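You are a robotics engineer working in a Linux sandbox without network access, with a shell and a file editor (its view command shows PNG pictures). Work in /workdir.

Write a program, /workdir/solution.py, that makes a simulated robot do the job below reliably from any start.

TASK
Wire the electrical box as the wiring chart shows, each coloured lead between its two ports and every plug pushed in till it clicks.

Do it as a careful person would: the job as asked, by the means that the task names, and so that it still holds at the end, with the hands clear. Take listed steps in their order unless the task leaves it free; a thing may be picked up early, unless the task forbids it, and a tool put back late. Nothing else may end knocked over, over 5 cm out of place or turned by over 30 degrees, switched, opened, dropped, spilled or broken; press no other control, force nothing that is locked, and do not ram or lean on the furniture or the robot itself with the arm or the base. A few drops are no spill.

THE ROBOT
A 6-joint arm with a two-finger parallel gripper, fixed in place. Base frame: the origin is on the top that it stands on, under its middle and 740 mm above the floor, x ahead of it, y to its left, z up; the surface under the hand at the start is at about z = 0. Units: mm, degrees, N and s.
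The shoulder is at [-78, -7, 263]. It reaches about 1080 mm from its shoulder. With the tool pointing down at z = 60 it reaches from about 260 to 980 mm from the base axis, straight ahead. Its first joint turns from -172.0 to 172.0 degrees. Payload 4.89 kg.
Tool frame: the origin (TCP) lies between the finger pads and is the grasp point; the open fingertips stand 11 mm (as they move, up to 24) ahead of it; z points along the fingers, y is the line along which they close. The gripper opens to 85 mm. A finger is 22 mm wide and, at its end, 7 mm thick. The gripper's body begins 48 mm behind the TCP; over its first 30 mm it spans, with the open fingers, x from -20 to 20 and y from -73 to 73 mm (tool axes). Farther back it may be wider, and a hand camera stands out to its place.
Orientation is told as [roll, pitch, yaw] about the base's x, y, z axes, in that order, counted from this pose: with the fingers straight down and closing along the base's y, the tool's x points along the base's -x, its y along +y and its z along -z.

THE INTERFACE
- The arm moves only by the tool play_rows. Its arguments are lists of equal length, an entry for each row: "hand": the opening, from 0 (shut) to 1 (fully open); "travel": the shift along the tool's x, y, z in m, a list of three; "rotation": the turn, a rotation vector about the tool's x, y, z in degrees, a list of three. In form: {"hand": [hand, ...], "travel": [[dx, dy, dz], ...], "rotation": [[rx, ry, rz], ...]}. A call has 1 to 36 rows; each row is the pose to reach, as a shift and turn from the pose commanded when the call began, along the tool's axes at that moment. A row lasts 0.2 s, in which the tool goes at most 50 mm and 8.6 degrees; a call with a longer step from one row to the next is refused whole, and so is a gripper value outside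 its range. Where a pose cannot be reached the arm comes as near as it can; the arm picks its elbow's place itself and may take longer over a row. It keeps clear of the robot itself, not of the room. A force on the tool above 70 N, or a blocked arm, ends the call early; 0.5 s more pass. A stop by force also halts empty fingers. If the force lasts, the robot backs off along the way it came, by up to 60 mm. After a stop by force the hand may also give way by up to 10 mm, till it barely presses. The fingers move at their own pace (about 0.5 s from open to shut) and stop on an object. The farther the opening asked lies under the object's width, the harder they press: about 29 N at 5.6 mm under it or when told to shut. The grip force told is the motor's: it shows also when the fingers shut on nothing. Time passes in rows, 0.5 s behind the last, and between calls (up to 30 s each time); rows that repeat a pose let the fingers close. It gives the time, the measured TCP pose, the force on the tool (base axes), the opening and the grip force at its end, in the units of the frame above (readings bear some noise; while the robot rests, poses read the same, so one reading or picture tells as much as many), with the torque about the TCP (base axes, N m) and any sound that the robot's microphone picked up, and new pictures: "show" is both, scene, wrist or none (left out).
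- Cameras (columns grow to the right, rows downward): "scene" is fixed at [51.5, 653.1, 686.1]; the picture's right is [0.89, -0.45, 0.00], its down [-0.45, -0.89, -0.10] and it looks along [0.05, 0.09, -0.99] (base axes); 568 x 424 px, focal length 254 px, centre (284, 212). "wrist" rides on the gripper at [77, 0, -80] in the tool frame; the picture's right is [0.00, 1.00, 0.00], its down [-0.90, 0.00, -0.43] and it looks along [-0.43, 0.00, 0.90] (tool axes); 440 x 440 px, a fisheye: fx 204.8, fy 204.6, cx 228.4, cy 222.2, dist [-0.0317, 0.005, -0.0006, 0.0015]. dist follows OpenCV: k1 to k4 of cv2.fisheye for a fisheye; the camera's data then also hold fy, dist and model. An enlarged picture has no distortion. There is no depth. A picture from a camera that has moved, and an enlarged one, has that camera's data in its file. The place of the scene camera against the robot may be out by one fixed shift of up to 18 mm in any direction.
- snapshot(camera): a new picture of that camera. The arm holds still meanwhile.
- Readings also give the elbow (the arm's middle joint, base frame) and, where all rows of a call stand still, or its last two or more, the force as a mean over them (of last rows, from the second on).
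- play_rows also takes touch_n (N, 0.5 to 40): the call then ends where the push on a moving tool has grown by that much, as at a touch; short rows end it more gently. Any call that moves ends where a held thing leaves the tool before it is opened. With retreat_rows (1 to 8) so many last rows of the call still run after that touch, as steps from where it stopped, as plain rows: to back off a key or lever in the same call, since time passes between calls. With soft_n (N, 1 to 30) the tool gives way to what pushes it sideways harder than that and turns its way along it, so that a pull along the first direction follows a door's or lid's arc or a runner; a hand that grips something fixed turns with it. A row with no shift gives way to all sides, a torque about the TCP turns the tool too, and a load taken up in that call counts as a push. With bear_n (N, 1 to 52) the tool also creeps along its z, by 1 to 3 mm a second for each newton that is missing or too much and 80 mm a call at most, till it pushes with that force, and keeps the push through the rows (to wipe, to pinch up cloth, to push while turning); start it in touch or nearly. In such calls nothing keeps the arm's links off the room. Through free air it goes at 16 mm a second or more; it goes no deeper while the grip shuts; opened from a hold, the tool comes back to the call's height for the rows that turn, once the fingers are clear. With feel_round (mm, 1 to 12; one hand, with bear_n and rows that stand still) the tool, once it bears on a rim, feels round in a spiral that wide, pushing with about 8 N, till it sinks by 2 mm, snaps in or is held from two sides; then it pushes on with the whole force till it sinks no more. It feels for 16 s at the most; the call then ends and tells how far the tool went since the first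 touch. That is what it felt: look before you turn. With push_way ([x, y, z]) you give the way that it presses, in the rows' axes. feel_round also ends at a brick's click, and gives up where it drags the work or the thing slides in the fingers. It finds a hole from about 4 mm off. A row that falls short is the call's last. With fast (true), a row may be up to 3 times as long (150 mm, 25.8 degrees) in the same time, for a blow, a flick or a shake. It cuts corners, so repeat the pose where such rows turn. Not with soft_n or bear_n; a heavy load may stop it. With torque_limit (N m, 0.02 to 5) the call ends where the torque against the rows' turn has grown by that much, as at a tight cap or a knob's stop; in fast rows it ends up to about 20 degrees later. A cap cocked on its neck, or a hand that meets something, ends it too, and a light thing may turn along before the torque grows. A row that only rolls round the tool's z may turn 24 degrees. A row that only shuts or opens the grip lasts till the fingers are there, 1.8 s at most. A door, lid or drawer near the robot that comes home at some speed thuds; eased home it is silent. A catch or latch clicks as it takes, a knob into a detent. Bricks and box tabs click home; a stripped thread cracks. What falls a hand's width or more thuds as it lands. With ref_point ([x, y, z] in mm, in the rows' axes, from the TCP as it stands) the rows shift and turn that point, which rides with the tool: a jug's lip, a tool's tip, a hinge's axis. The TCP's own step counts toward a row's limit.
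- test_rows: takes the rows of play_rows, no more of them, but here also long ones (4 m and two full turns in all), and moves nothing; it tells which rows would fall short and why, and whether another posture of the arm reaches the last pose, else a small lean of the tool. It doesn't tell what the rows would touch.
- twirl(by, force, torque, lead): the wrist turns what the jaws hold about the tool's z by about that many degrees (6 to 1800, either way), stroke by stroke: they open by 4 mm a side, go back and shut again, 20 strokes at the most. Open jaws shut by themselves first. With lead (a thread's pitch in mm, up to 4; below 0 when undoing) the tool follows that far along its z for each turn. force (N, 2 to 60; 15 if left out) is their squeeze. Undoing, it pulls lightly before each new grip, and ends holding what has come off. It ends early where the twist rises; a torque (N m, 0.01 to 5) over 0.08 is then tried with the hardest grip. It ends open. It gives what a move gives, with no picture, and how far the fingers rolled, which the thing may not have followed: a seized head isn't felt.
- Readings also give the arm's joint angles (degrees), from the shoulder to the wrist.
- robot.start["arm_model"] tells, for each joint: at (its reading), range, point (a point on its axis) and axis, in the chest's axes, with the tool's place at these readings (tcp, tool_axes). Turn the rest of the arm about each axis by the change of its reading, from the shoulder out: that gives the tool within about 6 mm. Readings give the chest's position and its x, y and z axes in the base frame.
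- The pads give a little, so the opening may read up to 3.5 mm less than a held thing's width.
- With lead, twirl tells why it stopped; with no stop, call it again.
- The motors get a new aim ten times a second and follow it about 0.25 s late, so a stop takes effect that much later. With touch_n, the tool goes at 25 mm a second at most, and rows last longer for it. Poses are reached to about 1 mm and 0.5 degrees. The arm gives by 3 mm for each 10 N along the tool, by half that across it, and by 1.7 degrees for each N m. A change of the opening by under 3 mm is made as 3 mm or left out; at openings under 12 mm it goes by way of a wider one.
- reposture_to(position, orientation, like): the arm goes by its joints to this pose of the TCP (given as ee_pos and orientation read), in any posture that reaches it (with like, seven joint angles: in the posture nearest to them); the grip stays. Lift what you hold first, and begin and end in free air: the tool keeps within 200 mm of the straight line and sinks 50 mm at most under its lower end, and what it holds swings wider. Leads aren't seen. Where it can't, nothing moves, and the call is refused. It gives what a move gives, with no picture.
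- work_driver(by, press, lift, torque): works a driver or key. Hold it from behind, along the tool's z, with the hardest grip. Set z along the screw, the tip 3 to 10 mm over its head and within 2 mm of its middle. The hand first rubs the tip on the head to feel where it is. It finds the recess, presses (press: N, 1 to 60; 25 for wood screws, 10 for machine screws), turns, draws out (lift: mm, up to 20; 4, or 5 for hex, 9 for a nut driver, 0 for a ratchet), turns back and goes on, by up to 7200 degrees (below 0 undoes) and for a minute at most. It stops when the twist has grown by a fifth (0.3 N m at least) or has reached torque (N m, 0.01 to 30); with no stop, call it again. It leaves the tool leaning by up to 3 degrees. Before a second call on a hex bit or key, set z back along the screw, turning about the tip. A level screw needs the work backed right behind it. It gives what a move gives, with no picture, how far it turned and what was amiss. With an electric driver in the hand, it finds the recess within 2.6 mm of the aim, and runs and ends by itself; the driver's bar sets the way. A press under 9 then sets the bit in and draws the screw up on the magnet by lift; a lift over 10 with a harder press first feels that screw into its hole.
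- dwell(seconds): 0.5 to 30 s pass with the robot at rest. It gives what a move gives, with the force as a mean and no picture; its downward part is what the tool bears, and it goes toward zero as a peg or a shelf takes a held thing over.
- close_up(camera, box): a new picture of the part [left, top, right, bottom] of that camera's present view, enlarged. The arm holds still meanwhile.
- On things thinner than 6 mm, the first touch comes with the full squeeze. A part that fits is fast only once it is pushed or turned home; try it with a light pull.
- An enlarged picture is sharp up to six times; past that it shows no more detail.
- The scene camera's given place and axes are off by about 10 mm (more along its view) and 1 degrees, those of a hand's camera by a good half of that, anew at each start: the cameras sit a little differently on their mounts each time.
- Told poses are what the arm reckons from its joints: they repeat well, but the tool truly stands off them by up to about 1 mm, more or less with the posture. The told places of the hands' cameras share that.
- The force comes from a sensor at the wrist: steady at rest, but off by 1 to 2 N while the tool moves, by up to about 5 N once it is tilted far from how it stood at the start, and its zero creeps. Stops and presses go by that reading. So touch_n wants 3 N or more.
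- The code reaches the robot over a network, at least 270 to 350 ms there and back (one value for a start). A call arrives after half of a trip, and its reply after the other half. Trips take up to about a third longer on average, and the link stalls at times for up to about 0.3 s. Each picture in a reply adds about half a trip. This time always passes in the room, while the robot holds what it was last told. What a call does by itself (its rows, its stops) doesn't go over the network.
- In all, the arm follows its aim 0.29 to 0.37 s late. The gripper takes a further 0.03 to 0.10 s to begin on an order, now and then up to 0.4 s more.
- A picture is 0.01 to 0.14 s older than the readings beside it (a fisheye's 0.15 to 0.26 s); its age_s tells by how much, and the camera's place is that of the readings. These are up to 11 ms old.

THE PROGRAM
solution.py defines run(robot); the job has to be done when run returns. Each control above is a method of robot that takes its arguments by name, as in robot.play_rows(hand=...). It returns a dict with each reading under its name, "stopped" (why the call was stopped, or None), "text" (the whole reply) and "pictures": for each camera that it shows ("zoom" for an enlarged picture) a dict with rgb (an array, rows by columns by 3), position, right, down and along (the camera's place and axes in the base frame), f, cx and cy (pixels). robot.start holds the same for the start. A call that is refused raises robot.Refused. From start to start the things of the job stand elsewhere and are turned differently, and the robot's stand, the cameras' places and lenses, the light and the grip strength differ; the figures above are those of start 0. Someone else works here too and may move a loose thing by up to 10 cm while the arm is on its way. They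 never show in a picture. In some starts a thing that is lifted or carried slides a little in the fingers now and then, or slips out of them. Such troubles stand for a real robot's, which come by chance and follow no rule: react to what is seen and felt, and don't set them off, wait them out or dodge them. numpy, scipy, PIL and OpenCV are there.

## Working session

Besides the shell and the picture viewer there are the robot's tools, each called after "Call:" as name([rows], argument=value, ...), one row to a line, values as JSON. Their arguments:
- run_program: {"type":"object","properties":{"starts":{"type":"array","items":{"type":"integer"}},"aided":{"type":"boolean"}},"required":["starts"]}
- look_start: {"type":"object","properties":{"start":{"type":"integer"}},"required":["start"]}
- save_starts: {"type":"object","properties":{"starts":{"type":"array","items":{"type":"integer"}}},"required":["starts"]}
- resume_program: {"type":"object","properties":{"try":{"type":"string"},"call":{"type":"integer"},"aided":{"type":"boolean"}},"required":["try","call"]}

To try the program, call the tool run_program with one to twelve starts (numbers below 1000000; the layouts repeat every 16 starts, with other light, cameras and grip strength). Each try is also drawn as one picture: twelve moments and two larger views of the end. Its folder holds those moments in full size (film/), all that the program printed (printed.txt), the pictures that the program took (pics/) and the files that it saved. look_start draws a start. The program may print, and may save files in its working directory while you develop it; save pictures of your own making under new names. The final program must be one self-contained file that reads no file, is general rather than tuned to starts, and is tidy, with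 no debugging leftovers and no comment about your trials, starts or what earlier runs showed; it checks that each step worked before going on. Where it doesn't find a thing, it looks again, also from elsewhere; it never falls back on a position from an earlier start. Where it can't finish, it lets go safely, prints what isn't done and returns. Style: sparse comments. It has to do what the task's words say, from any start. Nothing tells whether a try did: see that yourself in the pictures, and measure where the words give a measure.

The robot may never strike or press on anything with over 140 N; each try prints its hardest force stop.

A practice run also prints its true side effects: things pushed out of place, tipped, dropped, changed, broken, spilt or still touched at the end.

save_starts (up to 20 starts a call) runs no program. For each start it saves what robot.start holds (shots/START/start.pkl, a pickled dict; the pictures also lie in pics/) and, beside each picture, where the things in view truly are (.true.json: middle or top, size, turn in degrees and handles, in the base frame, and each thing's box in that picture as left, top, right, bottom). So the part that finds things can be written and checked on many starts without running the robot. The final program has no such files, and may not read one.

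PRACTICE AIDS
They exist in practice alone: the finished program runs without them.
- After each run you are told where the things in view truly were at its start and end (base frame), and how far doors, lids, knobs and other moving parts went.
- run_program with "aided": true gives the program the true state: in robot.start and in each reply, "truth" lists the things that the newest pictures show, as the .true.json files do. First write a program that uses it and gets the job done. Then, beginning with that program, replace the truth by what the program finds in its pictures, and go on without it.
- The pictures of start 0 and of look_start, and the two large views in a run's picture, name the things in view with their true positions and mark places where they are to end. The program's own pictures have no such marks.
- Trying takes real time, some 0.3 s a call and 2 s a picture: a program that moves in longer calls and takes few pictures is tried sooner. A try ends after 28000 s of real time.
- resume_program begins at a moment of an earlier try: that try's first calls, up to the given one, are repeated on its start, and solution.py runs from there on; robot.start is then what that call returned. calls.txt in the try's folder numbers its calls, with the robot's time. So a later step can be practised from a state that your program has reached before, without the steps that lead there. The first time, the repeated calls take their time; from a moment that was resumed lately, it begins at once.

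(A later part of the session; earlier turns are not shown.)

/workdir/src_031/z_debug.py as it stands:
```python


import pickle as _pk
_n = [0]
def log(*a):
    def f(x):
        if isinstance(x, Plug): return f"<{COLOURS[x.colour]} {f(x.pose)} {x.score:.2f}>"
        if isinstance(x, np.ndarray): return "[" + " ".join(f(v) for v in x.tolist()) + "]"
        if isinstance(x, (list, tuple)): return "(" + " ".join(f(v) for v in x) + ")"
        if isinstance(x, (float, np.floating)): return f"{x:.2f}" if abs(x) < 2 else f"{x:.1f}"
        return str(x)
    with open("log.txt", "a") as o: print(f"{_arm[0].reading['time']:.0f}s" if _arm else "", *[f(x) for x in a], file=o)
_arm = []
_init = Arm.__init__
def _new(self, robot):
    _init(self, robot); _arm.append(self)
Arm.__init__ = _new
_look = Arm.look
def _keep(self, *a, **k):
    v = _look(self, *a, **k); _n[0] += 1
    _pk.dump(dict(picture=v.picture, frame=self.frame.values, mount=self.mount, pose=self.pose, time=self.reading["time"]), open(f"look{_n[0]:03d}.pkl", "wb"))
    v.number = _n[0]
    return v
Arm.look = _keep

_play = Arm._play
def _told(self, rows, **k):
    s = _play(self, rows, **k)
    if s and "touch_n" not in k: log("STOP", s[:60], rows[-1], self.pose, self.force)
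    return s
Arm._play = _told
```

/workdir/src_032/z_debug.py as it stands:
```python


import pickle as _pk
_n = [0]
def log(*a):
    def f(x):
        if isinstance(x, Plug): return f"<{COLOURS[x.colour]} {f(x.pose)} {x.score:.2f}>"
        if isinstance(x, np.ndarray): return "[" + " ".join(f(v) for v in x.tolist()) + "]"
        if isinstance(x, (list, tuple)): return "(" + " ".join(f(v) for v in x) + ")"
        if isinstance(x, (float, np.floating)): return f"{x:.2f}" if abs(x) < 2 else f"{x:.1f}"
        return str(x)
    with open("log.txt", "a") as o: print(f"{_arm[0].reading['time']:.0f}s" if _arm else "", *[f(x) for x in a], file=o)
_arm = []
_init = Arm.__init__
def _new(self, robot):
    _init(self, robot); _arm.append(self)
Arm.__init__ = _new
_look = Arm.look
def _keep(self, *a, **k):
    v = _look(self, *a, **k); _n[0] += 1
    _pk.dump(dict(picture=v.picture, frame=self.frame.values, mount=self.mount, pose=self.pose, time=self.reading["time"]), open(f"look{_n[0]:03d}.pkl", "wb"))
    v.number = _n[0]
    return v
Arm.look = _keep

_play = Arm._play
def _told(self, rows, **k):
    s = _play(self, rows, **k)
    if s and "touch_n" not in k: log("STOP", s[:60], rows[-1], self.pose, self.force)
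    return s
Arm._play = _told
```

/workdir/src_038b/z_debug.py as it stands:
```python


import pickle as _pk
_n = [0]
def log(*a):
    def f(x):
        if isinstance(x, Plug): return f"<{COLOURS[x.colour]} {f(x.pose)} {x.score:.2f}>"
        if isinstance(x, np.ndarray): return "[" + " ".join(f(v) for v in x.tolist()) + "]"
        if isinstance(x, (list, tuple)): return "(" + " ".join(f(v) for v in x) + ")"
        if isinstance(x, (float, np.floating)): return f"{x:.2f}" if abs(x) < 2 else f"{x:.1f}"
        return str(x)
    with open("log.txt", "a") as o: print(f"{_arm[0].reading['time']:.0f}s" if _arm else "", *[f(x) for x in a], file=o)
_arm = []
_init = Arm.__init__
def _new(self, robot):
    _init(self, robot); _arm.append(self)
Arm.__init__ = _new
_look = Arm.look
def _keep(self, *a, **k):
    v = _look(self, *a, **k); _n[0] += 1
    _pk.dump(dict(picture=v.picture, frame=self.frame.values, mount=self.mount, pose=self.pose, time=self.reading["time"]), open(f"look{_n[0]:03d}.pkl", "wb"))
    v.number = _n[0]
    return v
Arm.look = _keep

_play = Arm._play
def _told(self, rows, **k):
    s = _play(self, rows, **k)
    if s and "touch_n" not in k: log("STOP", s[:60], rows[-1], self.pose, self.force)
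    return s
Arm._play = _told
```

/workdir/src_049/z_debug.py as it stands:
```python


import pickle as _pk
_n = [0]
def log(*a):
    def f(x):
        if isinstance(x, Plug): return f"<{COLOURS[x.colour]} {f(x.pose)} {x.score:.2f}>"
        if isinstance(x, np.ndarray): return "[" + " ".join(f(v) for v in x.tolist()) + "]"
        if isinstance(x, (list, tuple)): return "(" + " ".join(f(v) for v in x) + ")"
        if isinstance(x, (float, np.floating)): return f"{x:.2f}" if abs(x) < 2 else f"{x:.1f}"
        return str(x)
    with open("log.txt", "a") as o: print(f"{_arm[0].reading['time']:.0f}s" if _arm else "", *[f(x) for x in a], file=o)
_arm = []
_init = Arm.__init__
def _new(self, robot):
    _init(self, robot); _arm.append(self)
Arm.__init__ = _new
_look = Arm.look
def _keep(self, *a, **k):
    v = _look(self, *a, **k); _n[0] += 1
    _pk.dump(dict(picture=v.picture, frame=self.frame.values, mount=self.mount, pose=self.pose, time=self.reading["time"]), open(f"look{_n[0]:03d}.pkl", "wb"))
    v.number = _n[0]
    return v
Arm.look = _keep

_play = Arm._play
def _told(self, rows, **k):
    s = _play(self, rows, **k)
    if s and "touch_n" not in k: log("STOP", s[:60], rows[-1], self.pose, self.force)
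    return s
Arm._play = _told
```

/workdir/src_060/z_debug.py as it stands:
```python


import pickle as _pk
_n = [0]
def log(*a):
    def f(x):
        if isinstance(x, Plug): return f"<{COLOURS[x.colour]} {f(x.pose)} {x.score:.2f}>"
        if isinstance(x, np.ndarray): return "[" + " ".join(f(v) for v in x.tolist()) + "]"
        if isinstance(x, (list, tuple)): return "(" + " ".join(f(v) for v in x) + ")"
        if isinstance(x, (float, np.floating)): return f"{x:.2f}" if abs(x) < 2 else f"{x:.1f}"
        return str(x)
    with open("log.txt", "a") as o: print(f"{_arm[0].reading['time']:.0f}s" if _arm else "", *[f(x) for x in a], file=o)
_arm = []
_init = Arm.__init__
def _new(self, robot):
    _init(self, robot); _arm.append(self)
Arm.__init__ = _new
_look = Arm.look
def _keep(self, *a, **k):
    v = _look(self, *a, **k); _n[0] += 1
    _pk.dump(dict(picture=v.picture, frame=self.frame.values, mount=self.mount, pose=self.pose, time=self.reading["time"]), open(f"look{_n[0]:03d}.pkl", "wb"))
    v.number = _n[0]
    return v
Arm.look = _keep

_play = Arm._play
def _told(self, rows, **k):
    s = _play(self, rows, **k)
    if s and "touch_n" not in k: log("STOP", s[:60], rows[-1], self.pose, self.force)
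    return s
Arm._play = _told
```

Call:
run_program(starts=[175,176,177,178,179,180,181,182,183,184,186,188])

```text
start 175: the program ran to its end; ended at 828 s after 484 calls; force stops 0; side effects: none; picture: runs/061_start175/film.png
truly, at the start (base frame, mm): green lead middle [327.0, -223.0, 3.0]; green plug middle [245.0, -154.0, 7.0], turned 37.0 degrees; green plug middle [287.0, -123.0, 7.0], turned 37.0 degrees; red lead middle [424.0, -315.0, 3.0]; red plug middle [379.0, -218.0, 7.0], turned 11.0 degrees; red plug middle [430.0, -208.0, 7.0], turned 11.0 degrees; orange lead middle [545.0, -245.0, 3.0]; orange plug middle [488.0, -155.0, 7.0], turned 21.0 degrees; orange plug middle [536.0, -138.0, 7.0], turned 17.0 degrees; yellow lead middle [625.0, -282.0, 3.0]; yellow plug middle [615.0, -179.0, 7.0], turned -9.0 degrees; yellow plug middle [661.0, -180.0, 7.0], turned -11.0 degrees; blue lead middle [815.0, -279.0, 3.0]; blue plug middle [771.0, -180.0, 7.0], turned 13.0 degrees; white lead middle [945.0, -311.0, 3.0]; white plug middle [887.0, -224.0, 7.0], turned 22.0 degrees
truly, at the end (base frame, mm): green lead middle [696.0, -176.0, 51.0]; green plug middle [760.0, -91.0, 40.0], turned 0.0 degrees; green plug middle [638.0, -91.0, 106.0], turned 0.0 degrees; red lead middle [456.0, -179.0, 50.0]; red plug middle [504.0, -91.0, 40.0], turned 0.0 degrees; red plug middle [410.0, -91.0, 106.0], turned 0.0 degrees; orange lead middle [739.0, -190.0, 62.0]; orange plug middle [696.0, -91.0, 40.0], turned 0.0 degrees; orange plug middle [790.0, -91.0, 106.0], turned 0.0 degrees; yellow lead middle [500.0, -187.0, 57.0]; yellow plug middle [440.0, -91.0, 40.0], turned 0.0 degrees; yellow plug middle [562.0, -91.0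, 106.0], turned 0.0 degrees; blue lead middle [551.0, -177.0, 51.0]; blue plug middle [632.0, -91.0, 40.0], turned 0.0 degrees; blue plug middle [486.0, -91.0, 106.0], turned 0.0 degrees; white lead middle [645.0, -184.0, 52.0]
All six leads are plugged in as the chart shows.

start 176: the program ran to its end; ended at 808 s after 480 calls; force stops 0; side effects: none; picture: runs/061_start176/film.png
truly, at the start (base frame, mm): green lead middle [96.0, 807.0, 3.0]; green plug middle [192.0, 818.0, 7.0], turned -82.0 degrees; green plug middle [199.0, 766.0, 7.0], turned -82.0 degrees; red lead middle [-41.0, 712.0, 3.0]; red plug middle [39.0, 783.0, 7.0], turned -62.0 degrees; red plug middle [63.0, 737.0, 7.0], turned -62.0 degrees; orange lead middle [72.0, 682.0, 3.0]; orange plug middle [174.0, 715.0, 7.0], turned -86.0 degrees; orange plug middle [178.0, 663.0, 7.0], turned -86.0 degrees; yellow lead middle [83.0, 548.0, 3.0]; yellow plug middle [189.0, 553.0, 7.0], turned -102.0 degrees; yellow plug middle [179.0, 502.0, 7.0], turned -102.0 degrees; blue lead middle [32.0, 446.0, 3.0]; blue plug middle [139.0, 457.0, 7.0], turned -98.0 degrees; blue plug middle [131.0, 406.0, 7.0], turned -98.0 degrees; white lead middle [-32.0, 356.0, 3.0]
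truly, at the end (base frame, mm): green lead middle [132.0, 525.0, 48.0]; green plug middle [209.0, 440.0, 40.0], turned -90.0 degrees; green plug middle [209.0, 562.0, 106.0], turned -90.0 degrees; red lead middle [114.0, 752.0, 48.0]; red plug middle [209.0, 790.0, 106.0], turned -90.0 degrees; red plug middle [209.0, 696.0, 40.0], turned -90.0 degrees; orange lead middle [124.0, 443.0, 45.0]; orange plug middle [209.0, 410.0, 106.0], turned -90.0 degrees; orange plug middle [209.0, 504.0, 40.0], turned -90.0 degrees; yellow lead middle [117.0, 691.0, 46.0]; yellow plug middle [209.0, 760.0, 40.0], turned -90.0 degrees; yellow plug middle [209.0, 638.0, 106.0], turned -90.0 degrees; blue lead middle [113.0, 630.0, 69.0]; blue plug middle [209.0, 714.0, 106.0], turned -90.0 degrees; blue plug middle [209.0, 568.0, 40.0], turned -90.0 degrees; white lead middle [123.0, 567.0, 60.0]
All six leads are plugged in as the chart shows.

start 177: the program ran to its end; ended at 775 s after 447 calls; force stops 0; side effects: none; picture: runs/061_start177/film.png
truly, at the start (base frame, mm): green lead middle [350.0, -298.0, 3.0]; green plug middle [299.0, -204.0, 7.0], turned 15.0 degrees; green plug middle [349.0, -191.0, 7.0], turned 15.0 degrees; red lead middle [502.0, -349.0, 3.0]; red plug middle [419.0, -281.0, 7.0], turned 37.0 degrees; red plug middle [461.0, -250.0, 7.0], turned 37.0 degrees; orange lead middle [583.0, -235.0, 3.0]; orange plug middle [559.0, -131.0, 7.0], turned -1.0 degrees; orange plug middle [611.0, -132.0, 7.0], turned -1.0 degrees; yellow lead middle [711.0, -193.0, 3.0]; yellow plug middle [728.0, -128.0, 7.0], turned 15.0 degrees; yellow plug middle [778.0, -115.0, 7.0], turned 15.0 degrees; blue lead middle [769.0, -300.0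, 3.0]; blue plug middle [738.0, -197.0, 7.0], turned 3.0 degrees; blue plug middle [790.0, -194.0, 7.0], turned 3.0 degrees; white lead middle [879.0, -341.0, 3.0]
truly, at the end (base frame, mm): green lead middle [693.0, -176.0, 50.0]; green plug middle [760.0, -91.0, 40.0], turned 0.0 degrees; green plug middle [638.0, -91.0, 106.0], turned 0.0 degrees; red lead middle [444.0, -178.0, 50.0]; red plug middle [504.0, -91.0, 40.0], turned 0.0 degrees; red plug middle [410.0, -91.0, 106.0], turned 0.0 degrees; orange lead middle [735.0, -190.0, 62.0]; orange plug middle [696.0, -91.0, 40.0], turned 0.0 degrees; orange plug middle [790.0, -91.0, 106.0], turned 0.0 degrees; yellow lead middle [471.0, -170.0, 56.0]; yellow plug middle [440.0, -91.0, 40.0], turned 0.0 degrees; yellow plug middle [562.0, -91.0, 106.0], turned 0.0 degrees; blue lead middle [548.0, -172.0, 47.0]; blue plug middle [632.0, -91.0, 40.0], turned 0.0 degrees; blue plug middle [486.0, -91.0, 106.0], turned 0.0 degrees; white lead middle [647.0, -184.0, 52.0]
All six leads are plugged in as the chart shows.

start 178: the program ran to its end; ended at 1318 s after 890 calls; force stops 0; side effects: none; picture: runs/061_start178/film.png
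truly, at the start (base frame, mm): green lead middle [941.0, -114.0, 3.0]; red lead middle [839.0, -72.0, 3.0]; orange lead middle [745.0, -70.0, 3.0]; orange plug middle [791.0, -167.0, 7.0], turned -168.0 degrees; orange plug middle [740.0, -177.0, 7.0], turned -168.0 degrees; yellow lead middle [567.0, -74.0, 3.0]; yellow plug middle [593.0, -178.0, 7.0], turned 180.0 degrees; yellow plug middle [541.0, -178.0, 7.0], turned 180.0 degrees; blue lead middle [321.0, -71.0, 3.0]; blue plug middle [354.0, -173.0, 7.0], turned -176.0 degrees; blue plug middle [302.0, -177.0, 7.0], turned -176.0 degrees; white lead middle [233.0, -126.0, 3.0]; white plug middle [241.0, -234.0, 7.0], turned 170.0 degrees; white plug middle [190.0, -225.0, 7.0], turned 170.0 degrees
truly, at the end (base frame, mm): green lead middle [503.0, -112.0, 54.0]; green plug middle [562.0, -209.0, 106.0], turned -180.0 degrees; green plug middle [440.0, -209.0, 40.0], turned 180.0 degrees; red lead middle [761.0, -129.0, 33.0]; red plug middle [790.0, -209.0, 106.0], turned 180.0 degrees; red plug middle [696.0, -209.0, 40.0], turned 180.0 degrees; orange lead middle [448.0, -117.0, 56.0]; orange plug middle [410.0, -209.0, 106.0], turned -180.0 degrees; orange plug middle [504.0, -209.0, 40.0], turned -180.0 degrees; yellow lead middle [680.0, -129.0, 48.0]; yellow plug middle [638.0, -209.0, 106.0], turned -180.0 degrees; yellow plug middle [760.0, -209.0, 40.0], turned -180.0 degrees; blue lead middle [646.0, -125.0, 42.0]; blue plug middle [714.0, -209.0, 105.0], turned -180.0 degrees; blue plug middle [568.0, -209.0, 40.0], turned 180.0 degrees; white lead middle [553.0, -117.0, 65.0]
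All six leads are plugged in as the chart shows.

start 179: the program ran to its end; ended at 869 s after 510 calls; force stops 0; side effects: none; picture: runs/061_start179/film.png
truly, at the start (base frame, mm): green lead middle [913.0, -106.0, 3.0]; green plug middle [872.0, -206.0, 7.0], turned 144.0 degrees; green plug middle [830.0, -175.0, 7.0], turned 144.0 degrees; red lead middle [831.0, 21.0, 3.0]; red plug middle [811.0, -84.0, 7.0], turned 155.0 degrees; red plug middle [764.0, -62.0, 7.0], turned 155.0 degrees; orange lead middle [716.0, -39.0, 3.0]; orange plug middle [738.0, -144.0, 7.0], turned 178.0 degrees; orange plug middle [686.0, -142.0, 7.0], turned 178.0 degrees; yellow lead middle [565.0, -8.0, 3.0]; yellow plug middle [587.0, -113.0, 7.0], turned 178.0 degrees; yellow plug middle [535.0, -111.0, 7.0], turned 178.0 degrees; blue lead middle [310.0, -76.0, 3.0]; blue plug middle [392.0, -146.0, 7.0], turned -145.0 degrees; blue plug middle [349.0, -176.0, 7.0], turned -145.0 degrees; white lead middle [188.0, -131.0, 3.0]
truly, at the end (base frame, mm): green lead middle [509.0, -115.0, 48.0]; green plug middle [562.0, -209.0, 106.0], turned -180.0 degrees; green plug middle [440.0, -209.0, 40.0], turned 180.0 degrees; red lead middle [738.0, -109.0, 62.0]; red plug middle [790.0, -209.0, 106.0], turned 180.0 degrees; red plug middle [696.0, -209.0, 40.0], turned -180.0 degrees; orange lead middle [444.0, -122.0, 49.0]; orange plug middle [410.0, -209.0, 106.0], turned 180.0 degrees; orange plug middle [504.0, -209.0, 40.0], turned -180.0 degrees; yellow lead middle [695.0, -124.0, 50.0]; yellow plug middle [638.0, -209.0, 106.0], turned 180.0 degrees; yellow plug middle [760.0, -209.0, 40.0], turned -180.0 degrees; blue lead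 middle [648.0, -116.0, 52.0]; blue plug middle [714.0, -209.0, 106.0], turned -180.0 degrees; blue plug middle [568.0, -209.0, 40.0], turned 180.0 degrees; white lead middle [548.0, -128.0, 46.0]
All six leads are plugged in as the chart shows.

start 180: the program ran to its end; ended at 732 s after 443 calls; force stops 0; side effects: none; picture: runs/061_start180/film.png
truly, at the start (base frame, mm): green lead middle [364.0, 85.0, 4.0]; green plug middle [306.0, 177.0, 7.0], turned 16.0 degrees; green plug middle [356.0, 191.0, 7.0], turned 16.0 degrees; red lead middle [401.0, 11.0, 3.0]; red plug middle [369.0, 113.0, 7.0], turned 3.0 degrees; red plug middle [421.0, 116.0, 7.0], turned 3.0 degrees; orange lead middle [535.0, -19.0, 3.0]; orange plug middle [496.0, 80.0, 7.0], turned 7.0 degrees; orange plug middle [548.0, 87.0, 7.0], turned 7.0 degrees; yellow lead middle [843.0, 15.0, 3.0]; yellow plug middle [805.0, 115.0, 7.0], turned 7.0 degrees; yellow plug middle [856.0, 122.0, 7.0], turned 7.0 degrees; blue lead middle [781.0, -85.0, 3.0]; blue plug middle [797.0, 22.0, 7.0], turned -22.0 degrees; blue plug middle [845.0, 2.0, 7.0], turned -22.0 degrees; white lead middle [989.0, 60.0, 3.0]
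truly, at the end (base frame, mm): green lead middle [745.0, 74.0, 51.0]; green plug middle [810.0, 159.0, 40.0], turned 0.0 degrees; green plug middle [688.0, 159.0, 106.0], turned 0.0 degrees; red lead middle [507.0, 72.0, 50.0]; red plug middle [554.0, 159.0, 40.0], turned 0.0 degrees; red plug middle [460.0, 159.0, 106.0], turned 0.0 degrees; orange lead middle [787.0, 60.0, 64.0]; orange plug middle [746.0, 159.0, 40.0], turned 0.0 degrees; orange plug middle [840.0, 159.0, 106.0], turned 0.0 degrees; yellow lead middle [551.0, 63.0, 56.0]; yellow plug middle [490.0, 159.0, 40.0], turned 0.0 degrees; yellow plug middle [612.0, 159.0, 106.0], turned 0.0 degrees; blue lead middle [600.0, 73.0, 51.0]; blue plug middle [682.0, 159.0, 40.0], turned 0.0 degrees; blue plug middle [536.0, 159.0, 106.0], turned 0.0 degrees; white lead middle [697.0, 66.0, 52.0]
All six leads are plugged in as the chart shows.

start 181: the program ran to its end; ended at 862 s after 486 calls; force stops 0; side effects: none; picture: runs/061_start181/film.png
truly, at the start (base frame, mm): green lead middle [978.0, -83.0, 3.0]; green plug middle [1014.0, -184.0, 7.0], turned -175.0 degrees; green plug middle [962.0, -189.0, 7.0], turned -175.0 degrees; red lead middle [776.0, -67.0, 3.0]; red plug middle [810.0, -143.0, 7.0], turned -145.0 degrees; red plug middle [767.0, -173.0, 7.0], turned -145.0 degrees; orange lead middle [723.0, 7.0, 3.0]; orange plug middle [760.0, -93.0, 7.0], turned -173.0 degrees; orange plug middle [709.0, -99.0, 7.0], turned -173.0 degrees; yellow lead middle [571.0, 2.0, 3.0]; yellow plug middle [649.0, -71.0, 7.0], turned -147.0 degrees; yellow plug middle [605.0, -99.0, 7.0], turned -147.0 degrees; blue lead middle [427.0, 21.0, 3.0]; blue plug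 middle [477.0, -65.0, 7.0], turned -170.0 degrees; blue plug middle [428.0, -94.0, 7.0], turned -170.0 degrees; white lead middle [408.0, 20.0, 6.0]
truly, at the end (base frame, mm): green lead middle [549.0, -110.0, 61.0]; green plug middle [612.0, -209.0, 106.0], turned 180.0 degrees; green plug middle [490.0, -209.0, 40.0], turned 180.0 degrees; red lead middle [824.0, -127.0, 50.0]; red plug middle [840.0, -209.0, 106.0], turned 180.0 degrees; red plug middle [746.0, -209.0, 40.0], turned -180.0 degrees; orange lead middle [506.0, -120.0, 52.0]; orange plug middle [460.0, -209.0, 106.0], turned 180.0 degrees; orange plug middle [554.0, -209.0, 40.0], turned -180.0 degrees; yellow lead middle [735.0, -127.0, 47.0]; yellow plug middle [688.0, -209.0, 106.0], turned 180.0 degrees; yellow plug middle [810.0, -209.0, 40.0], turned -180.0 degrees; blue lead middle [678.0, -115.0, 75.0]; blue plug middle [764.0, -209.0, 106.0], turned -180.0 degrees; blue plug middle [618.0, -209.0, 40.0], turned -180.0 degrees; white lead middle [615.0, -124.0, 62.0]
All six leads are plugged in as the chart shows.

start 182: the program ran to its end; ended at 878 s after 505 calls; force stops 0; side effects: none; picture: runs/061_start182/film.png
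truly, at the start (base frame, mm): green lead middle [309.0, 60.0, 3.0]; green plug middle [318.0, 167.0, 7.0], turned -19.0 degrees; green plug middle [367.0, 150.0, 7.0], turned -19.0 degrees; red lead middle [494.0, -37.0, 3.0]; red plug middle [425.0, 46.0, 7.0], turned 26.0 degrees; red plug middle [472.0, 68.0, 7.0], turned 26.0 degrees; orange lead middle [582.0, 17.0, 3.0]; orange plug middle [592.0, 123.0, 7.0], turned -19.0 degrees; orange plug middle [641.0, 106.0, 7.0], turned -19.0 degrees; yellow lead middle [741.0, -22.0, 3.0]; yellow plug middle [704.0, 78.0, 7.0], turned 6.0 degrees; yellow plug middle [755.0, 84.0, 7.0], turned 6.0 degrees; blue lead middle [889.0, -39.0, 3.0]; blue plug middle [825.0, 47.0, 7.0], turned 23.0 degrees; blue plug middle [873.0, 67.0, 7.0], turned 23.0 degrees; white lead middle [888.0, 58.0, 4.0]
truly, at the end (base frame, mm): green lead middle [747.0, 73.0, 52.0]; green plug middle [810.0, 159.0, 40.0], turned 0.0 degrees; green plug middle [688.0, 159.0, 106.0], turned 0.0 degrees; red lead middle [496.0, 70.0, 52.0]; red plug middle [554.0, 159.0, 40.0], turned 0.0 degrees; red plug middle [460.0, 159.0, 106.0], turned 0.0 degrees; orange lead middle [788.0, 60.0, 62.0]; orange plug middle [746.0, 159.0, 40.0], turned 0.0 degrees; orange plug middle [840.0, 159.0, 106.0], turned 0.0 degrees; yellow lead middle [564.0, 75.0, 47.0]; yellow plug middle [612.0, 159.0, 106.0], turned 0.0 degrees; yellow plug middle [490.0, 159.0, 40.0], turned 0.0 degrees; blue lead middle [598.0, 78.0, 47.0]; blue plug middle [682.0, 159.0, 40.0], turned 0.0 degrees; blue plug middle [536.0, 159.0, 106.0], turned 0.0 degrees; white lead middle [699.0, 77.0, 49.0]
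All six leads are plugged in as the chart shows.

start 183: the program ran to its end; ended at 754 s after 446 calls; force stops 0; side effects: none; picture: runs/061_start183/film.png
truly, at the start (base frame, mm): green lead middle [-71.0, 869.0, 3.0]; green plug middle [21.0, 925.0, 7.0], turned -73.0 degrees; green plug middle [36.0, 875.0, 7.0], turned -73.0 degrees; red lead middle [84.0, 722.0, 11.0]; red plug middle [188.0, 712.0, 7.0], turned -108.0 degrees; red plug middle [172.0, 663.0, 7.0], turned -108.0 degrees; orange lead middle [0.0, 746.0, 3.0]; orange plug middle [107.0, 749.0, 7.0], turned -103.0 degrees; orange plug middle [96.0, 698.0, 7.0], turned -103.0 degrees; yellow lead middle [50.0, 474.0, 3.0]; yellow plug middle [128.0, 547.0, 7.0], turned -61.0 degrees; yellow plug middle [154.0, 501.0, 7.0], turned -61.0 degrees; blue lead middle [-52.0, 400.0, 3.0]; blue plug middle [27.0, 473.0, 7.0], turned -61.0 degrees; blue plug middle [52.0, 428.0, 7.0], turned -61.0 degrees; white lead middle [-4.0, 322.0, 3.0]
truly, at the end (base frame, mm): green lead middle [116.0, 508.0, 46.0]; green plug middle [209.0, 562.0, 106.0], turned -90.0 degrees; green plug middle [209.0, 440.0, 40.0], turned -90.0 degrees; red lead middle [112.0, 751.0, 56.0]; red plug middle [209.0, 790.0, 106.0], turned -90.0 degrees; red plug middle [209.0, 696.0, 40.0], turned -90.0 degrees; orange lead middle [122.0, 443.0, 48.0]; orange plug middle [209.0, 410.0, 106.0], turned -90.0 degrees; orange plug middle [209.0, 504.0, 40.0], turned -90.0 degrees; yellow lead middle [115.0, 693.0, 48.0]; yellow plug middle [209.0, 760.0, 40.0], turned -90.0 degrees; yellow plug middle [209.0, 638.0, 106.0], turned -90.0 degrees; blue lead middle [118.0, 648.0, 48.0]; blue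 plug middle [209.0, 714.0, 106.0], turned -90.0 degrees; blue plug middle [209.0, 568.0, 40.0], turned -90.0 degrees; white lead middle [125.0, 550.0, 49.0]
All six leads are plugged in as the chart shows.

start 184: the program ran to its end; ended at 1056 s after 619 calls; force stops 0; side effects: none; picture: runs/061_start184/film.png
truly, at the start (base frame, mm): green lead middle [53.0, 857.0, 3.0]; green plug middle [147.0, 909.0, 7.0], turned -76.0 degrees; green plug middle [160.0, 858.0, 7.0], turned -76.0 degrees; red lead middle [-19.0, 781.0, 3.0]; red plug middle [88.0, 797.0, 7.0], turned -96.0 degrees; red plug middle [82.0, 745.0, 7.0], turned -96.0 degrees; orange lead middle [89.0, 573.0, 3.0]; orange plug middle [195.0, 566.0, 7.0], turned -106.0 degrees; orange plug middle [181.0, 516.0, 7.0], turned -106.0 degrees; yellow lead middle [101.0, 448.0, 4.0]; yellow plug middle [195.0, 435.0, 7.0], turned -115.0 degrees; yellow plug middle [173.0, 387.0, 7.0], turned -115.0 degrees; blue lead middle [-41.0, 523.0, 3.0]; blue plug middle [66.0, 536.0, 7.0], turned -97.0 degrees; blue plug middle [60.0, 485.0, 7.0], turned -97.0 degrees; white lead middle [-83.0, 395.0, 3.0]
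truly, at the end (base frame, mm): green lead middle [111.0, 501.0, 58.0]; green plug middle [209.0, 562.0, 106.0], turned -90.0 degrees; green plug middle [209.0, 440.0, 40.0], turned -90.0 degrees; red lead middle [111.0, 742.0, 55.0]; red plug middle [209.0, 790.0, 106.0], turned -90.0 degrees; red plug middle [209.0, 696.0, 40.0], turned -90.0 degrees; orange lead middle [122.0, 457.0, 50.0]; orange plug middle [209.0, 410.0, 106.0], turned -90.0 degrees; orange plug middle [209.0, 504.0, 40.0], turned -90.0 degrees; yellow lead middle [128.0, 699.0, 62.0]; yellow plug middle [209.0, 638.0, 106.0], turned -90.0 degrees; yellow plug middle [209.0, 760.0, 40.0], turned -88.0 degrees; blue lead middle [113.0, 631.0, 72.0]; blue plug middle [209.0, 714.0, 106.0], turned -90.0 degrees; blue plug middle [209.0, 568.0, 40.0], turned -90.0 degrees; white lead middle [123.0, 569.0, 64.0]
All six leads are plugged in as the chart shows.

start 186: the program ran to its end; ended at 1374 s after 801 calls; force stops 0; side effects: none; picture: runs/061_start186/film.png
truly, at the start (base frame, mm): green lead middle [557.0, -617.0, 3.0]; green plug middle [509.0, -713.0, 7.0], turned 140.0 degrees; green plug middle [470.0, -679.0, 7.0], turned 140.0 degrees; red lead middle [632.0, -415.0, 3.0]; red plug middle [571.0, -503.0, 7.0], turned 131.0 degrees; red plug middle [537.0, -463.0, 7.0], turned 131.0 degrees; orange lead middle [522.0, -501.0, 3.0]; orange plug middle [478.0, -601.0, 7.0], turned 136.0 degrees; orange plug middle [440.0, -565.0, 7.0], turned 136.0 degrees; yellow lead middle [377.0, -399.0, 3.0]; yellow plug middle [327.0, -493.0, 7.0], turned 138.0 degrees; yellow plug middle [288.0, -459.0, 7.0], turned 138.0 degrees; blue lead middle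 [255.0, -306.0, 3.0]; blue plug middle [208.0, -388.0, 7.0], turned 153.0 degrees; blue plug middle [161.0, -365.0, 7.0], turned 153.0 degrees; white lead middle [333.0, -160.0, 3.0]
truly, at the end (base frame, mm): green lead middle [342.0, -432.0, 73.0]; green plug middle [234.0, -459.0, 40.0], turned 135.0 degrees; green plug middle [320.0, -545.0, 106.0], turned -45.0 degrees; red lead middle [502.0, -591.0, 73.0]; red plug middle [482.0, -707.0, 106.0], turned 135.0 degrees; red plug middle [415.0, -640.0, 40.0], turned 135.0 degrees; orange lead middle [311.0, -406.0, 62.0]; orange plug middle [279.0, -504.0, 40.0], turned -45.0 degrees; orange plug middle [213.0, -438.0, 106.0], turned -45.0 degrees; yellow lead middle [469.0, -573.0, 49.0]; yellow plug middle [374.0, -599.0, 106.0], turned 135.0 degrees; yellow plug middle [461.0, -685.0, 40.0], turned 135.0 degrees; blue lead middle [420.0, -577.0, 59.0]; blue plug middle [428.0, -653.0, 106.0], turned 135.0 degrees; blue plug middle [325.0, -550.0, 40.0], turned 135.0 degrees; white lead middle [374.0, -475.0, 60.0]
All six leads are plugged in as the chart shows.

start 188: the program ran to its end; ended at 804 s after 493 calls; force stops 0; side effects: none; picture: runs/061_start188/film.png
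truly, at the start (base frame, mm): green lead middle [964.0, -69.0, 3.0]; green plug middle [965.0, -177.0, 7.0], turned 167.0 degrees; green plug middle [915.0, -165.0, 7.0], turned 167.0 degrees; red lead middle [864.0, -18.0, 3.0]; red plug middle [840.0, -123.0, 7.0], turned 153.0 degrees; red plug middle [794.0, -99.0, 7.0], turned 153.0 degrees; orange lead middle [701.0, -13.0, 3.0]; orange plug middle [695.0, -120.0, 7.0], turned 163.0 degrees; orange plug middle [646.0, -105.0, 7.0], turned 163.0 degrees; yellow lead middle [609.0, -97.0, 8.0]; yellow plug middle [654.0, -192.0, 7.0], turned -167.0 degrees; yellow plug middle [603.0, -203.0, 7.0], turned -167.0 degrees; blue lead middle [485.0, -44.0, 3.0]; blue plug middle [504.0, -150.0, 7.0], turned 176.0 degrees; blue plug middle [452.0, -147.0, 7.0], turned 176.0 degrees; white lead middle [336.0, -75.0, 3.0]
truly, at the end (base frame, mm): green lead middle [507.0, -116.0, 45.0]; green plug middle [562.0, -209.0, 106.0], turned -180.0 degrees; green plug middle [440.0, -209.0, 40.0], turned 180.0 degrees; red lead middle [729.0, -113.0, 55.0]; red plug middle [790.0, -209.0, 106.0], turned -180.0 degrees; red plug middle [696.0, -209.0, 40.0], turned -180.0 degrees; orange lead middle [445.0, -122.0, 47.0]; orange plug middle [410.0, -209.0, 106.0], turned 180.0 degrees; orange plug middle [504.0, -209.0, 40.0], turned -180.0 degrees; yellow lead middle [692.0, -122.0, 53.0]; yellow plug middle [638.0, -209.0, 106.0], turned 180.0 degrees; yellow plug middle [760.0, -209.0, 40.0], turned -180.0 degrees; blue lead middle [655.0, -117.0, 51.0]; blue plug middle [714.0, -209.0, 106.0], turned -180.0 degrees; blue plug middle [568.0, -209.0, 40.0], turned 180.0 degrees; white lead middle [551.0, -125.0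, 49.0]
All six leads are plugged in as the chart shows.
```

```bash
cd /workdir; rm -rf src_061; cp -r src src_061; python3 rep.py 061; grep -v "survey\|costs\|nearer\|examine\|eased\|push\|press" runs/061_start186/log.txt | awk '$1+0>=300 && $1+0<=1150' | cut -c1-170 | grep -v "held\|WRING"
```

```text
061_start175 |0o=4|1r=1|2y=0|3b=3|4g=5|5w~|6w=2|7r=6|8y=8|9g=9|10o=11|11w=10|12b=7 OK
061_start176 |0y=0|1b=3|2o=4|3g=5|4r=1|5w=2|6g=9|7r=6|8o=11|9y=8|10w~|11w=10|12b=7 OK
061_start177 |0b=3|1r=1|2y=0|3o=4|4w=2|5g=5|6g=9|7w=10|8o=11|9y=8|10r=6|11b=7 OK
061_start178 |0r=1|1g~|2g=5|3o~|4o=4|5y=0|6w nocarry|7b~|8b=3|9w~|10w covered|11w=2|12w~|13w=10|14b=7|17TUGy|20TUGy|22g=9|23o~|24o=11|25r=6|26y=8 PROUD0 OK
061_start179 |0o=4|1r=1|2y=0|3g=5|4w~|5w=2|6b~|7b=3|8y=8|9b=7|10w=10|11g=9|12r=6|13o=11 OK
061_start180 |0b=3|1o=4|2w=2|3y=0|4g=5|5r=1|6g=9|7r=6|8y=8|9w=10|10o=11|11b=7 OK
061_start181 |0o=4|1r=1|2y=0|3w=2|4b=3|5g=5|6y=8|7w=10|8b=7|9o=11|10g=9|11r~|12r=6 OK
061_start182 |0y=0|1o=4|2r=1|3w=2|4b=3|5g~|6g=5|7g=9|8b=7|9w=10|10r STOPL slip|11r=6|12o=11|13y=8 OK
061_start183 |0y=0|1r=1|2w=2|3b=3|4o=4|5g=5|6b=7|7g=9|8o=11|9w=10|10r=6|11y=8 OK
061_start184 |0r=1|1y=0|2b=3|3g=5|4o~|5o=4|6w=2|7o NOTIN~|8o=11|9g=9|10w=10|11b=7|14TUGy|15y~|16y=8|17r=6 OK
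061_start186 |0y=0|1g notthere|2g~|3g=5|4r=1|5w=2|6b=3|9TUGo nopinch|12TUGo|13o covered|15o~|16o~|17o~|18o=4|19o~|20o=11|21g=9|22b ROLL~|23b noclose|25b=7|26w=10|27r~|28y=8|29r=6 OK
061_start188 |0y=0|1b=3|2o=4|3r=1|4g=5|5w~|6w=2|7y=8|8b=7|9g=9|10w=10|11r=6|12o=11 OK
334s SEATED 1
341s next <white [-196.7 -327.9 7.0 -11.4 0.00 0.00] 1.11> 2
353s grasp <white [-196.6 -327.7 6.9 -11.9 1.12 -0.10] 0.57> 0.07 (0 35 0) -1.50 1.50 [0.00 0.00 45.0]
360s width 18.0 [-0.49 0.21 -0.19 -0.12 0.00 -0.08] [-1.40 0.00 0.45]
360s carry [-150.9 -274.5 280.0 -11.9] [-150.9 -274.5 390.0 -11.9] [-205.0 162.0 390.0 0.00] [-205.0 154.0 302.0 0.00] [-152.0 10.0 230.0 -15.0] [-116.0 -53.0 165.0 -25.0
403s SEATED 2
409s next <blue [-30.9 -279.3 7.0 16.0 0.00 0.00] 1.01> 3
421s grasp <blue [-30.2 -279.1 7.1 17.8 0.76 -0.60] 0.52> 0.25 (0 35 0) -1.50 1.50 [0.00 0.00 45.0]
427s width 18.0 [-0.15 0.30 0.61 0.31 0.00 0.08] [-1.35 -0.30 0.11]
427s carry [-90.0 -229.8 280.0 17.8] [-90.0 -229.8 390.0 17.8] [-205.0 98.0 390.0 0.00] [-205.0 90.0 302.0 0.00] [-152.0 -54.0 230.0 -15.0] [-116.0 -117.0 165.0 -25.0] [-
470s SEATED 3
501s TUG orange [-245.5 56.2 24.5 102.1 -0.00 0.00] 225.8 [-94.7 104.7 7.0] [-220.0 270.0 27.5 72.1 0.00 0.00]
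506s cord 4.6 0.00
506s TROUBLE the fingers did not close on the cord
546s TUG orange [-242.3 48.2 24.5 137.1 -0.00 0.00] 195.3 [-99.5 123.5 7.0] [-250.0 270.0 27.5 107.1 0.00 0.00]
551s cord 4.3 3.6
571s next <orange [-156.7 154.1 7.0 110.7 0.00 0.00] 0.80> 4
580s TROUBLE other leads lie on the plug
603s next <orange [-156.8 154.0 7.0 105.8 0.00 0.00] 0.75> 4
618s grasp <orange [-157.3 152.9 7.4 108.0 -0.58 -4.2] 0.38> 6.3 (0 -30 0) 13 5.2 [0.00 0.00 45.0]
624s width 18.0 [-0.08 0.45 1.02 -0.08 -0.00 -0.17] [0.34 0.33 3.8]
624s carry [-156.6 153.1 115.0 109.2] [-191.3 46.6 115.0 109.2] [-200.0 20.0 45.0 45.0] [-200.0 20.0 40.0 45.0] [-200.0 20.0 30.0 45.0] [-225.9 -34.1 35.0 45.0] [-200.0 2
644s STAGED
652s next <orange [-198.6 8.7 7.0 -113.1 0.00 0.00] 0.83> 4
669s grasp <orange [-199.2 6.9 9.4 -116.1 -1.11 -6.6] 0.51> 2.9 (0 0 0) 0 5.2 [0.00 0.00 45.0]
676s width 18.0 [-0.16 -0.04 0.05 -0.09 -0.11 -0.40] [0.07 0.14 0.42]
676s carry [-199.3 7.7 30.0 -116.4] [-226.6 4.2 30.0 -116.4] [-226.6 4.2 30.0 -116.4]
687s STAGED
701s next <orange [-227.6 5.4 7.0 -118.5 0.00 0.00] 0.96> 4
719s grasp <orange [-226.7 5.9 10.2 -120.6 -5.5 -4.5] 0.49> 3.2 (0 -15 0) 0 5.2 [0.00 0.00 45.0]
725s width 18.0 [-0.34 -0.52 0.34 0.44 -0.12 0.00] [-0.18 -0.45 -0.39]
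725s carry [-123.7 28.7 280.0 -120.7] [-123.7 28.7 390.0 -120.7] [-205.0 34.0 390.0 0.00] [-205.0 26.0 302.0 0.00] [-152.0 -118.0 230.0 -15.0] [-116.0 -181.0 165.0 -25.0]
762s STAGED
769s next <orange [-107.8 -90.3 7.0 67.7 0.00 0.00] 1.02> 4
780s grasp <orange [-108.5 -89.8 13.7 68.9 -1.43 -34.2] 0.57> 0.07 (0 35 0) -1.50 1.50 [0.00 0.00 45.0]
786s width 18.3 [-0.23 -0.17 -0.06 -0.45 0.10 0.04] [-1.33 -0.85 -0.83]
786s carry [-190.0 -34.8 280.0 68.0] [-190.0 -34.8 390.0 68.0] [-205.0 34.0 390.0 0.00] [-205.0 26.0 302.0 0.00] [-152.0 -118.0 230.0 -15.0] [-116.0 -181.0 165.0 -25.0] [
827s SEATED 4
834s gauge 0:0.5/0.5/0.48 1:0.7/-0.3/0.48 2:0.7/0.0/0.42 3:0.7/-0.4/0.49 4:0.7/-0.1/0.48 5:0.7/-0.3/0.45
838s next <orange [-268.2 20.4 7.0 108.9 0.00 0.00] 1.01> 11
856s grasp <orange [-267.4 22.5 8.6 -66.5 6.3 25.9] 0.42> 2.2 (0 0 0) 0 1.50 [0.00 0.00 45.0]
862s width 18.0 [0.70 0.36 -0.33 -0.43 -0.16 -0.13] [-0.58 0.48 -0.60]
862s carry [-231.0 -14.7 45.0 -65.4] [-195.0 -126.0 45.0 -65.0] [-195.0 -126.0 40.0 -65.0] [-195.0 -126.0 30.0 -65.0] [-195.0 -126.0 35.0 -65.0] [-195.0 -126.0 30.0 -65.0
880s STAGED
888s next <orange [-203.9 -118.3 7.0 116.0 0.00 0.00] 1.04> 11
901s grasp <orange [-204.5 -117.4 7.5 114.6 1.01 0.45] 0.50> 0.32 (0 35 0) -1.50 5.2 [0.00 0.00 45.0]
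907s width 18.0 [-0.03 -0.05 0.51 0.03 0.10 0.16] [0.06 -0.25 0.82]
907s carry [-188.2 -110.7 100.0 114.7] [-120.0 -190.0 143.5 0.00] [-79.0 -190.0 123.5 0.00] [-44.0 -190.0 113.5 0.00]
933s SEATED 11
939s next <green [-242.2 -78.4 7.0 119.6 0.00 0.00] 0.99> 9
953s grasp <green [-243.2 -77.4 7.3 119.7 1.27 0.01] 0.45> 0.07 (0 35 0) -1.50 1.50 [0.00 0.00 45.0]
959s width 18.0 [-0.21 0.63 -0.69 0.11 -0.30 -0.08] [0.46 0.15 0.10]
959s carry [-215.3 -101.6 100.0 119.7] [-120.0 -38.0 143.5 0.00] [-79.0 -38.0 123.5 0.00] [-44.0 -38.0 113.5 0.00]
988s SEATED 9
994s next <blue [-263.5 -19.0 7.0 -156.9 0.00 0.00] 0.93> 7
1009s grasp <blue [-263.2 -19.4 9.5 -156.4 0.00 90.1] 0.48> 2.2 (0 0 0) 0 1.50 [0.00 0.00 45.0]
1016s width 14.1 [0.06 -0.15 0.17 -0.21 -0.20 -0.20] [0.05 0.36 -0.18]
1016s carry [-229.1 -23.1 45.0 -156.5] [-270.0 -32.0 45.0 180.0] [-270.0 -32.0 40.0 180.0] [-270.0 -32.0 30.0 180.0]
1045s carry [-234.2 -32.3 45.0 179.8] [-265.0 -2.0 45.0 115.0] [-265.0 -2.0 40.0 115.0] [-265.0 -2.0 30.0 115.0] [-265.0 -2.0 35.0 76.1] [-265.0 -2.0 30.0 115.0]
1056s ROLL -52.0
1065s STAGED
1075s next <blue [-268.5 5.6 7.0 129.6 0.00 0.00] 0.88> 7
1087s grasp <blue [-266.3 5.6 15.6 112.8 -32.4 38.6] 0.48> 0.12 (0 35 0) -1.50 1.50 [0.00 0.00 45.0]
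1094s width 0.00 [0.12 0.32 0.05 0.23 0.44 -0.21] [0.67 0.43 0.52]
1095s TROUBLE the fingers did not close on the plug
1118s next <blue [-266.1 -9.8 7.0 137.7 0.00 0.00] 0.99> 7
1133s grasp <blue [-265.6 -9.2 12.9 138.4 0.59 24.2] 0.50> 0.22 (0 29 0) -1.50 1.50 [0.00 0.00 45.0]
1139s width 18.0 [-0.32 0.58 -0.08 -0.45 -0.12 0.11] [0.81 0.42 0.87]
1139s carry [-232.0 -15.6 100.0 138.2] [-120.0 114.0 143.5 0.00] [-79.0 114.0 123.5 0.00] [-44.0 114.0 113.5 0.00]
```

```bash
cd /workdir; ls; wc -l src/*; cat mk.sh
```

```text
b_one.py
b_stretch.py
b_twist.py
b_work.py
ba.py
ba2.py
cal6.pkl
cal6b.pkl
cases.pkl
dump.py
e1.py
ed.py
exp1.py
exp2.py
exp3.py
expc.py
fake.py
lib.py
m1.py
m2.py
m3.py
matf.py
mk.sh
mkres.py
mkroll.py
mont.py
off.py
pics
rep.py
rep.sh
runs
shots
solution.py
src
src_030
src_031
src_032
src_038b
src_049
src_060
src_061
st.py
start0
sv.py
t1.py
t10.py
t11.py
t12.py
t13.py
t14.py
t15.py
t16.py
t17.py
t18.py
t19.py
t2.py
t20.py
t21.py
t22.py
t23.py
t24.py
t25.py
t26.py
t27.py
t28.py
t29.py
t3.py
t30.py
t31.py
t32.py
t33.py
t34.py
t35.py
t36.py
t37.py
t38.py
t39.py
t4.py
t40.py
t41.py
t42.py
t43.py
t44.py
t45.py
t5.py
t50.py
t51.py
t52.py
t53.py
t54.py
t55.py
t56.py
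t57.py
t58.py
t59.py
t6.py
t60.py
t61.py
t62.py
t63.py
t64.py
t7.py
t8.py
t9.py
tile.py
tops.pkl
v
   169 src/a_base.py
   241 src/b_arm.py
   136 src/c_bench.py
   231 src/d_plugs.py
    53 src/e_chart.py
   169 src/f_table.py
   737 src/g_job.py
    20 src/x_cal.py
    37 src/x_collect.py
    27 src/x_feel.py
    23 src/x_force.py
    33 src/x_hang.py
    31 src/x_hang2.py
    15 src/x_lay.py
    32 src/x_res.py
    50 src/x_roll.py
    35 src/x_roll_body.py
    40 src/x_t.py
     4 src/x_t2.py
     2 src/x_under.py
    11 src/y_resume.py
    31 src/z_debug.py
  2127 total
cat src/[a-h]_*.py ${1:+src/$1.py} src/z_debug.py > solution.py && python3 -c "import ast;ast.parse(open('solution.py').read())" && python3 -m pyflakes solution.py 2>/dev/null | head
```

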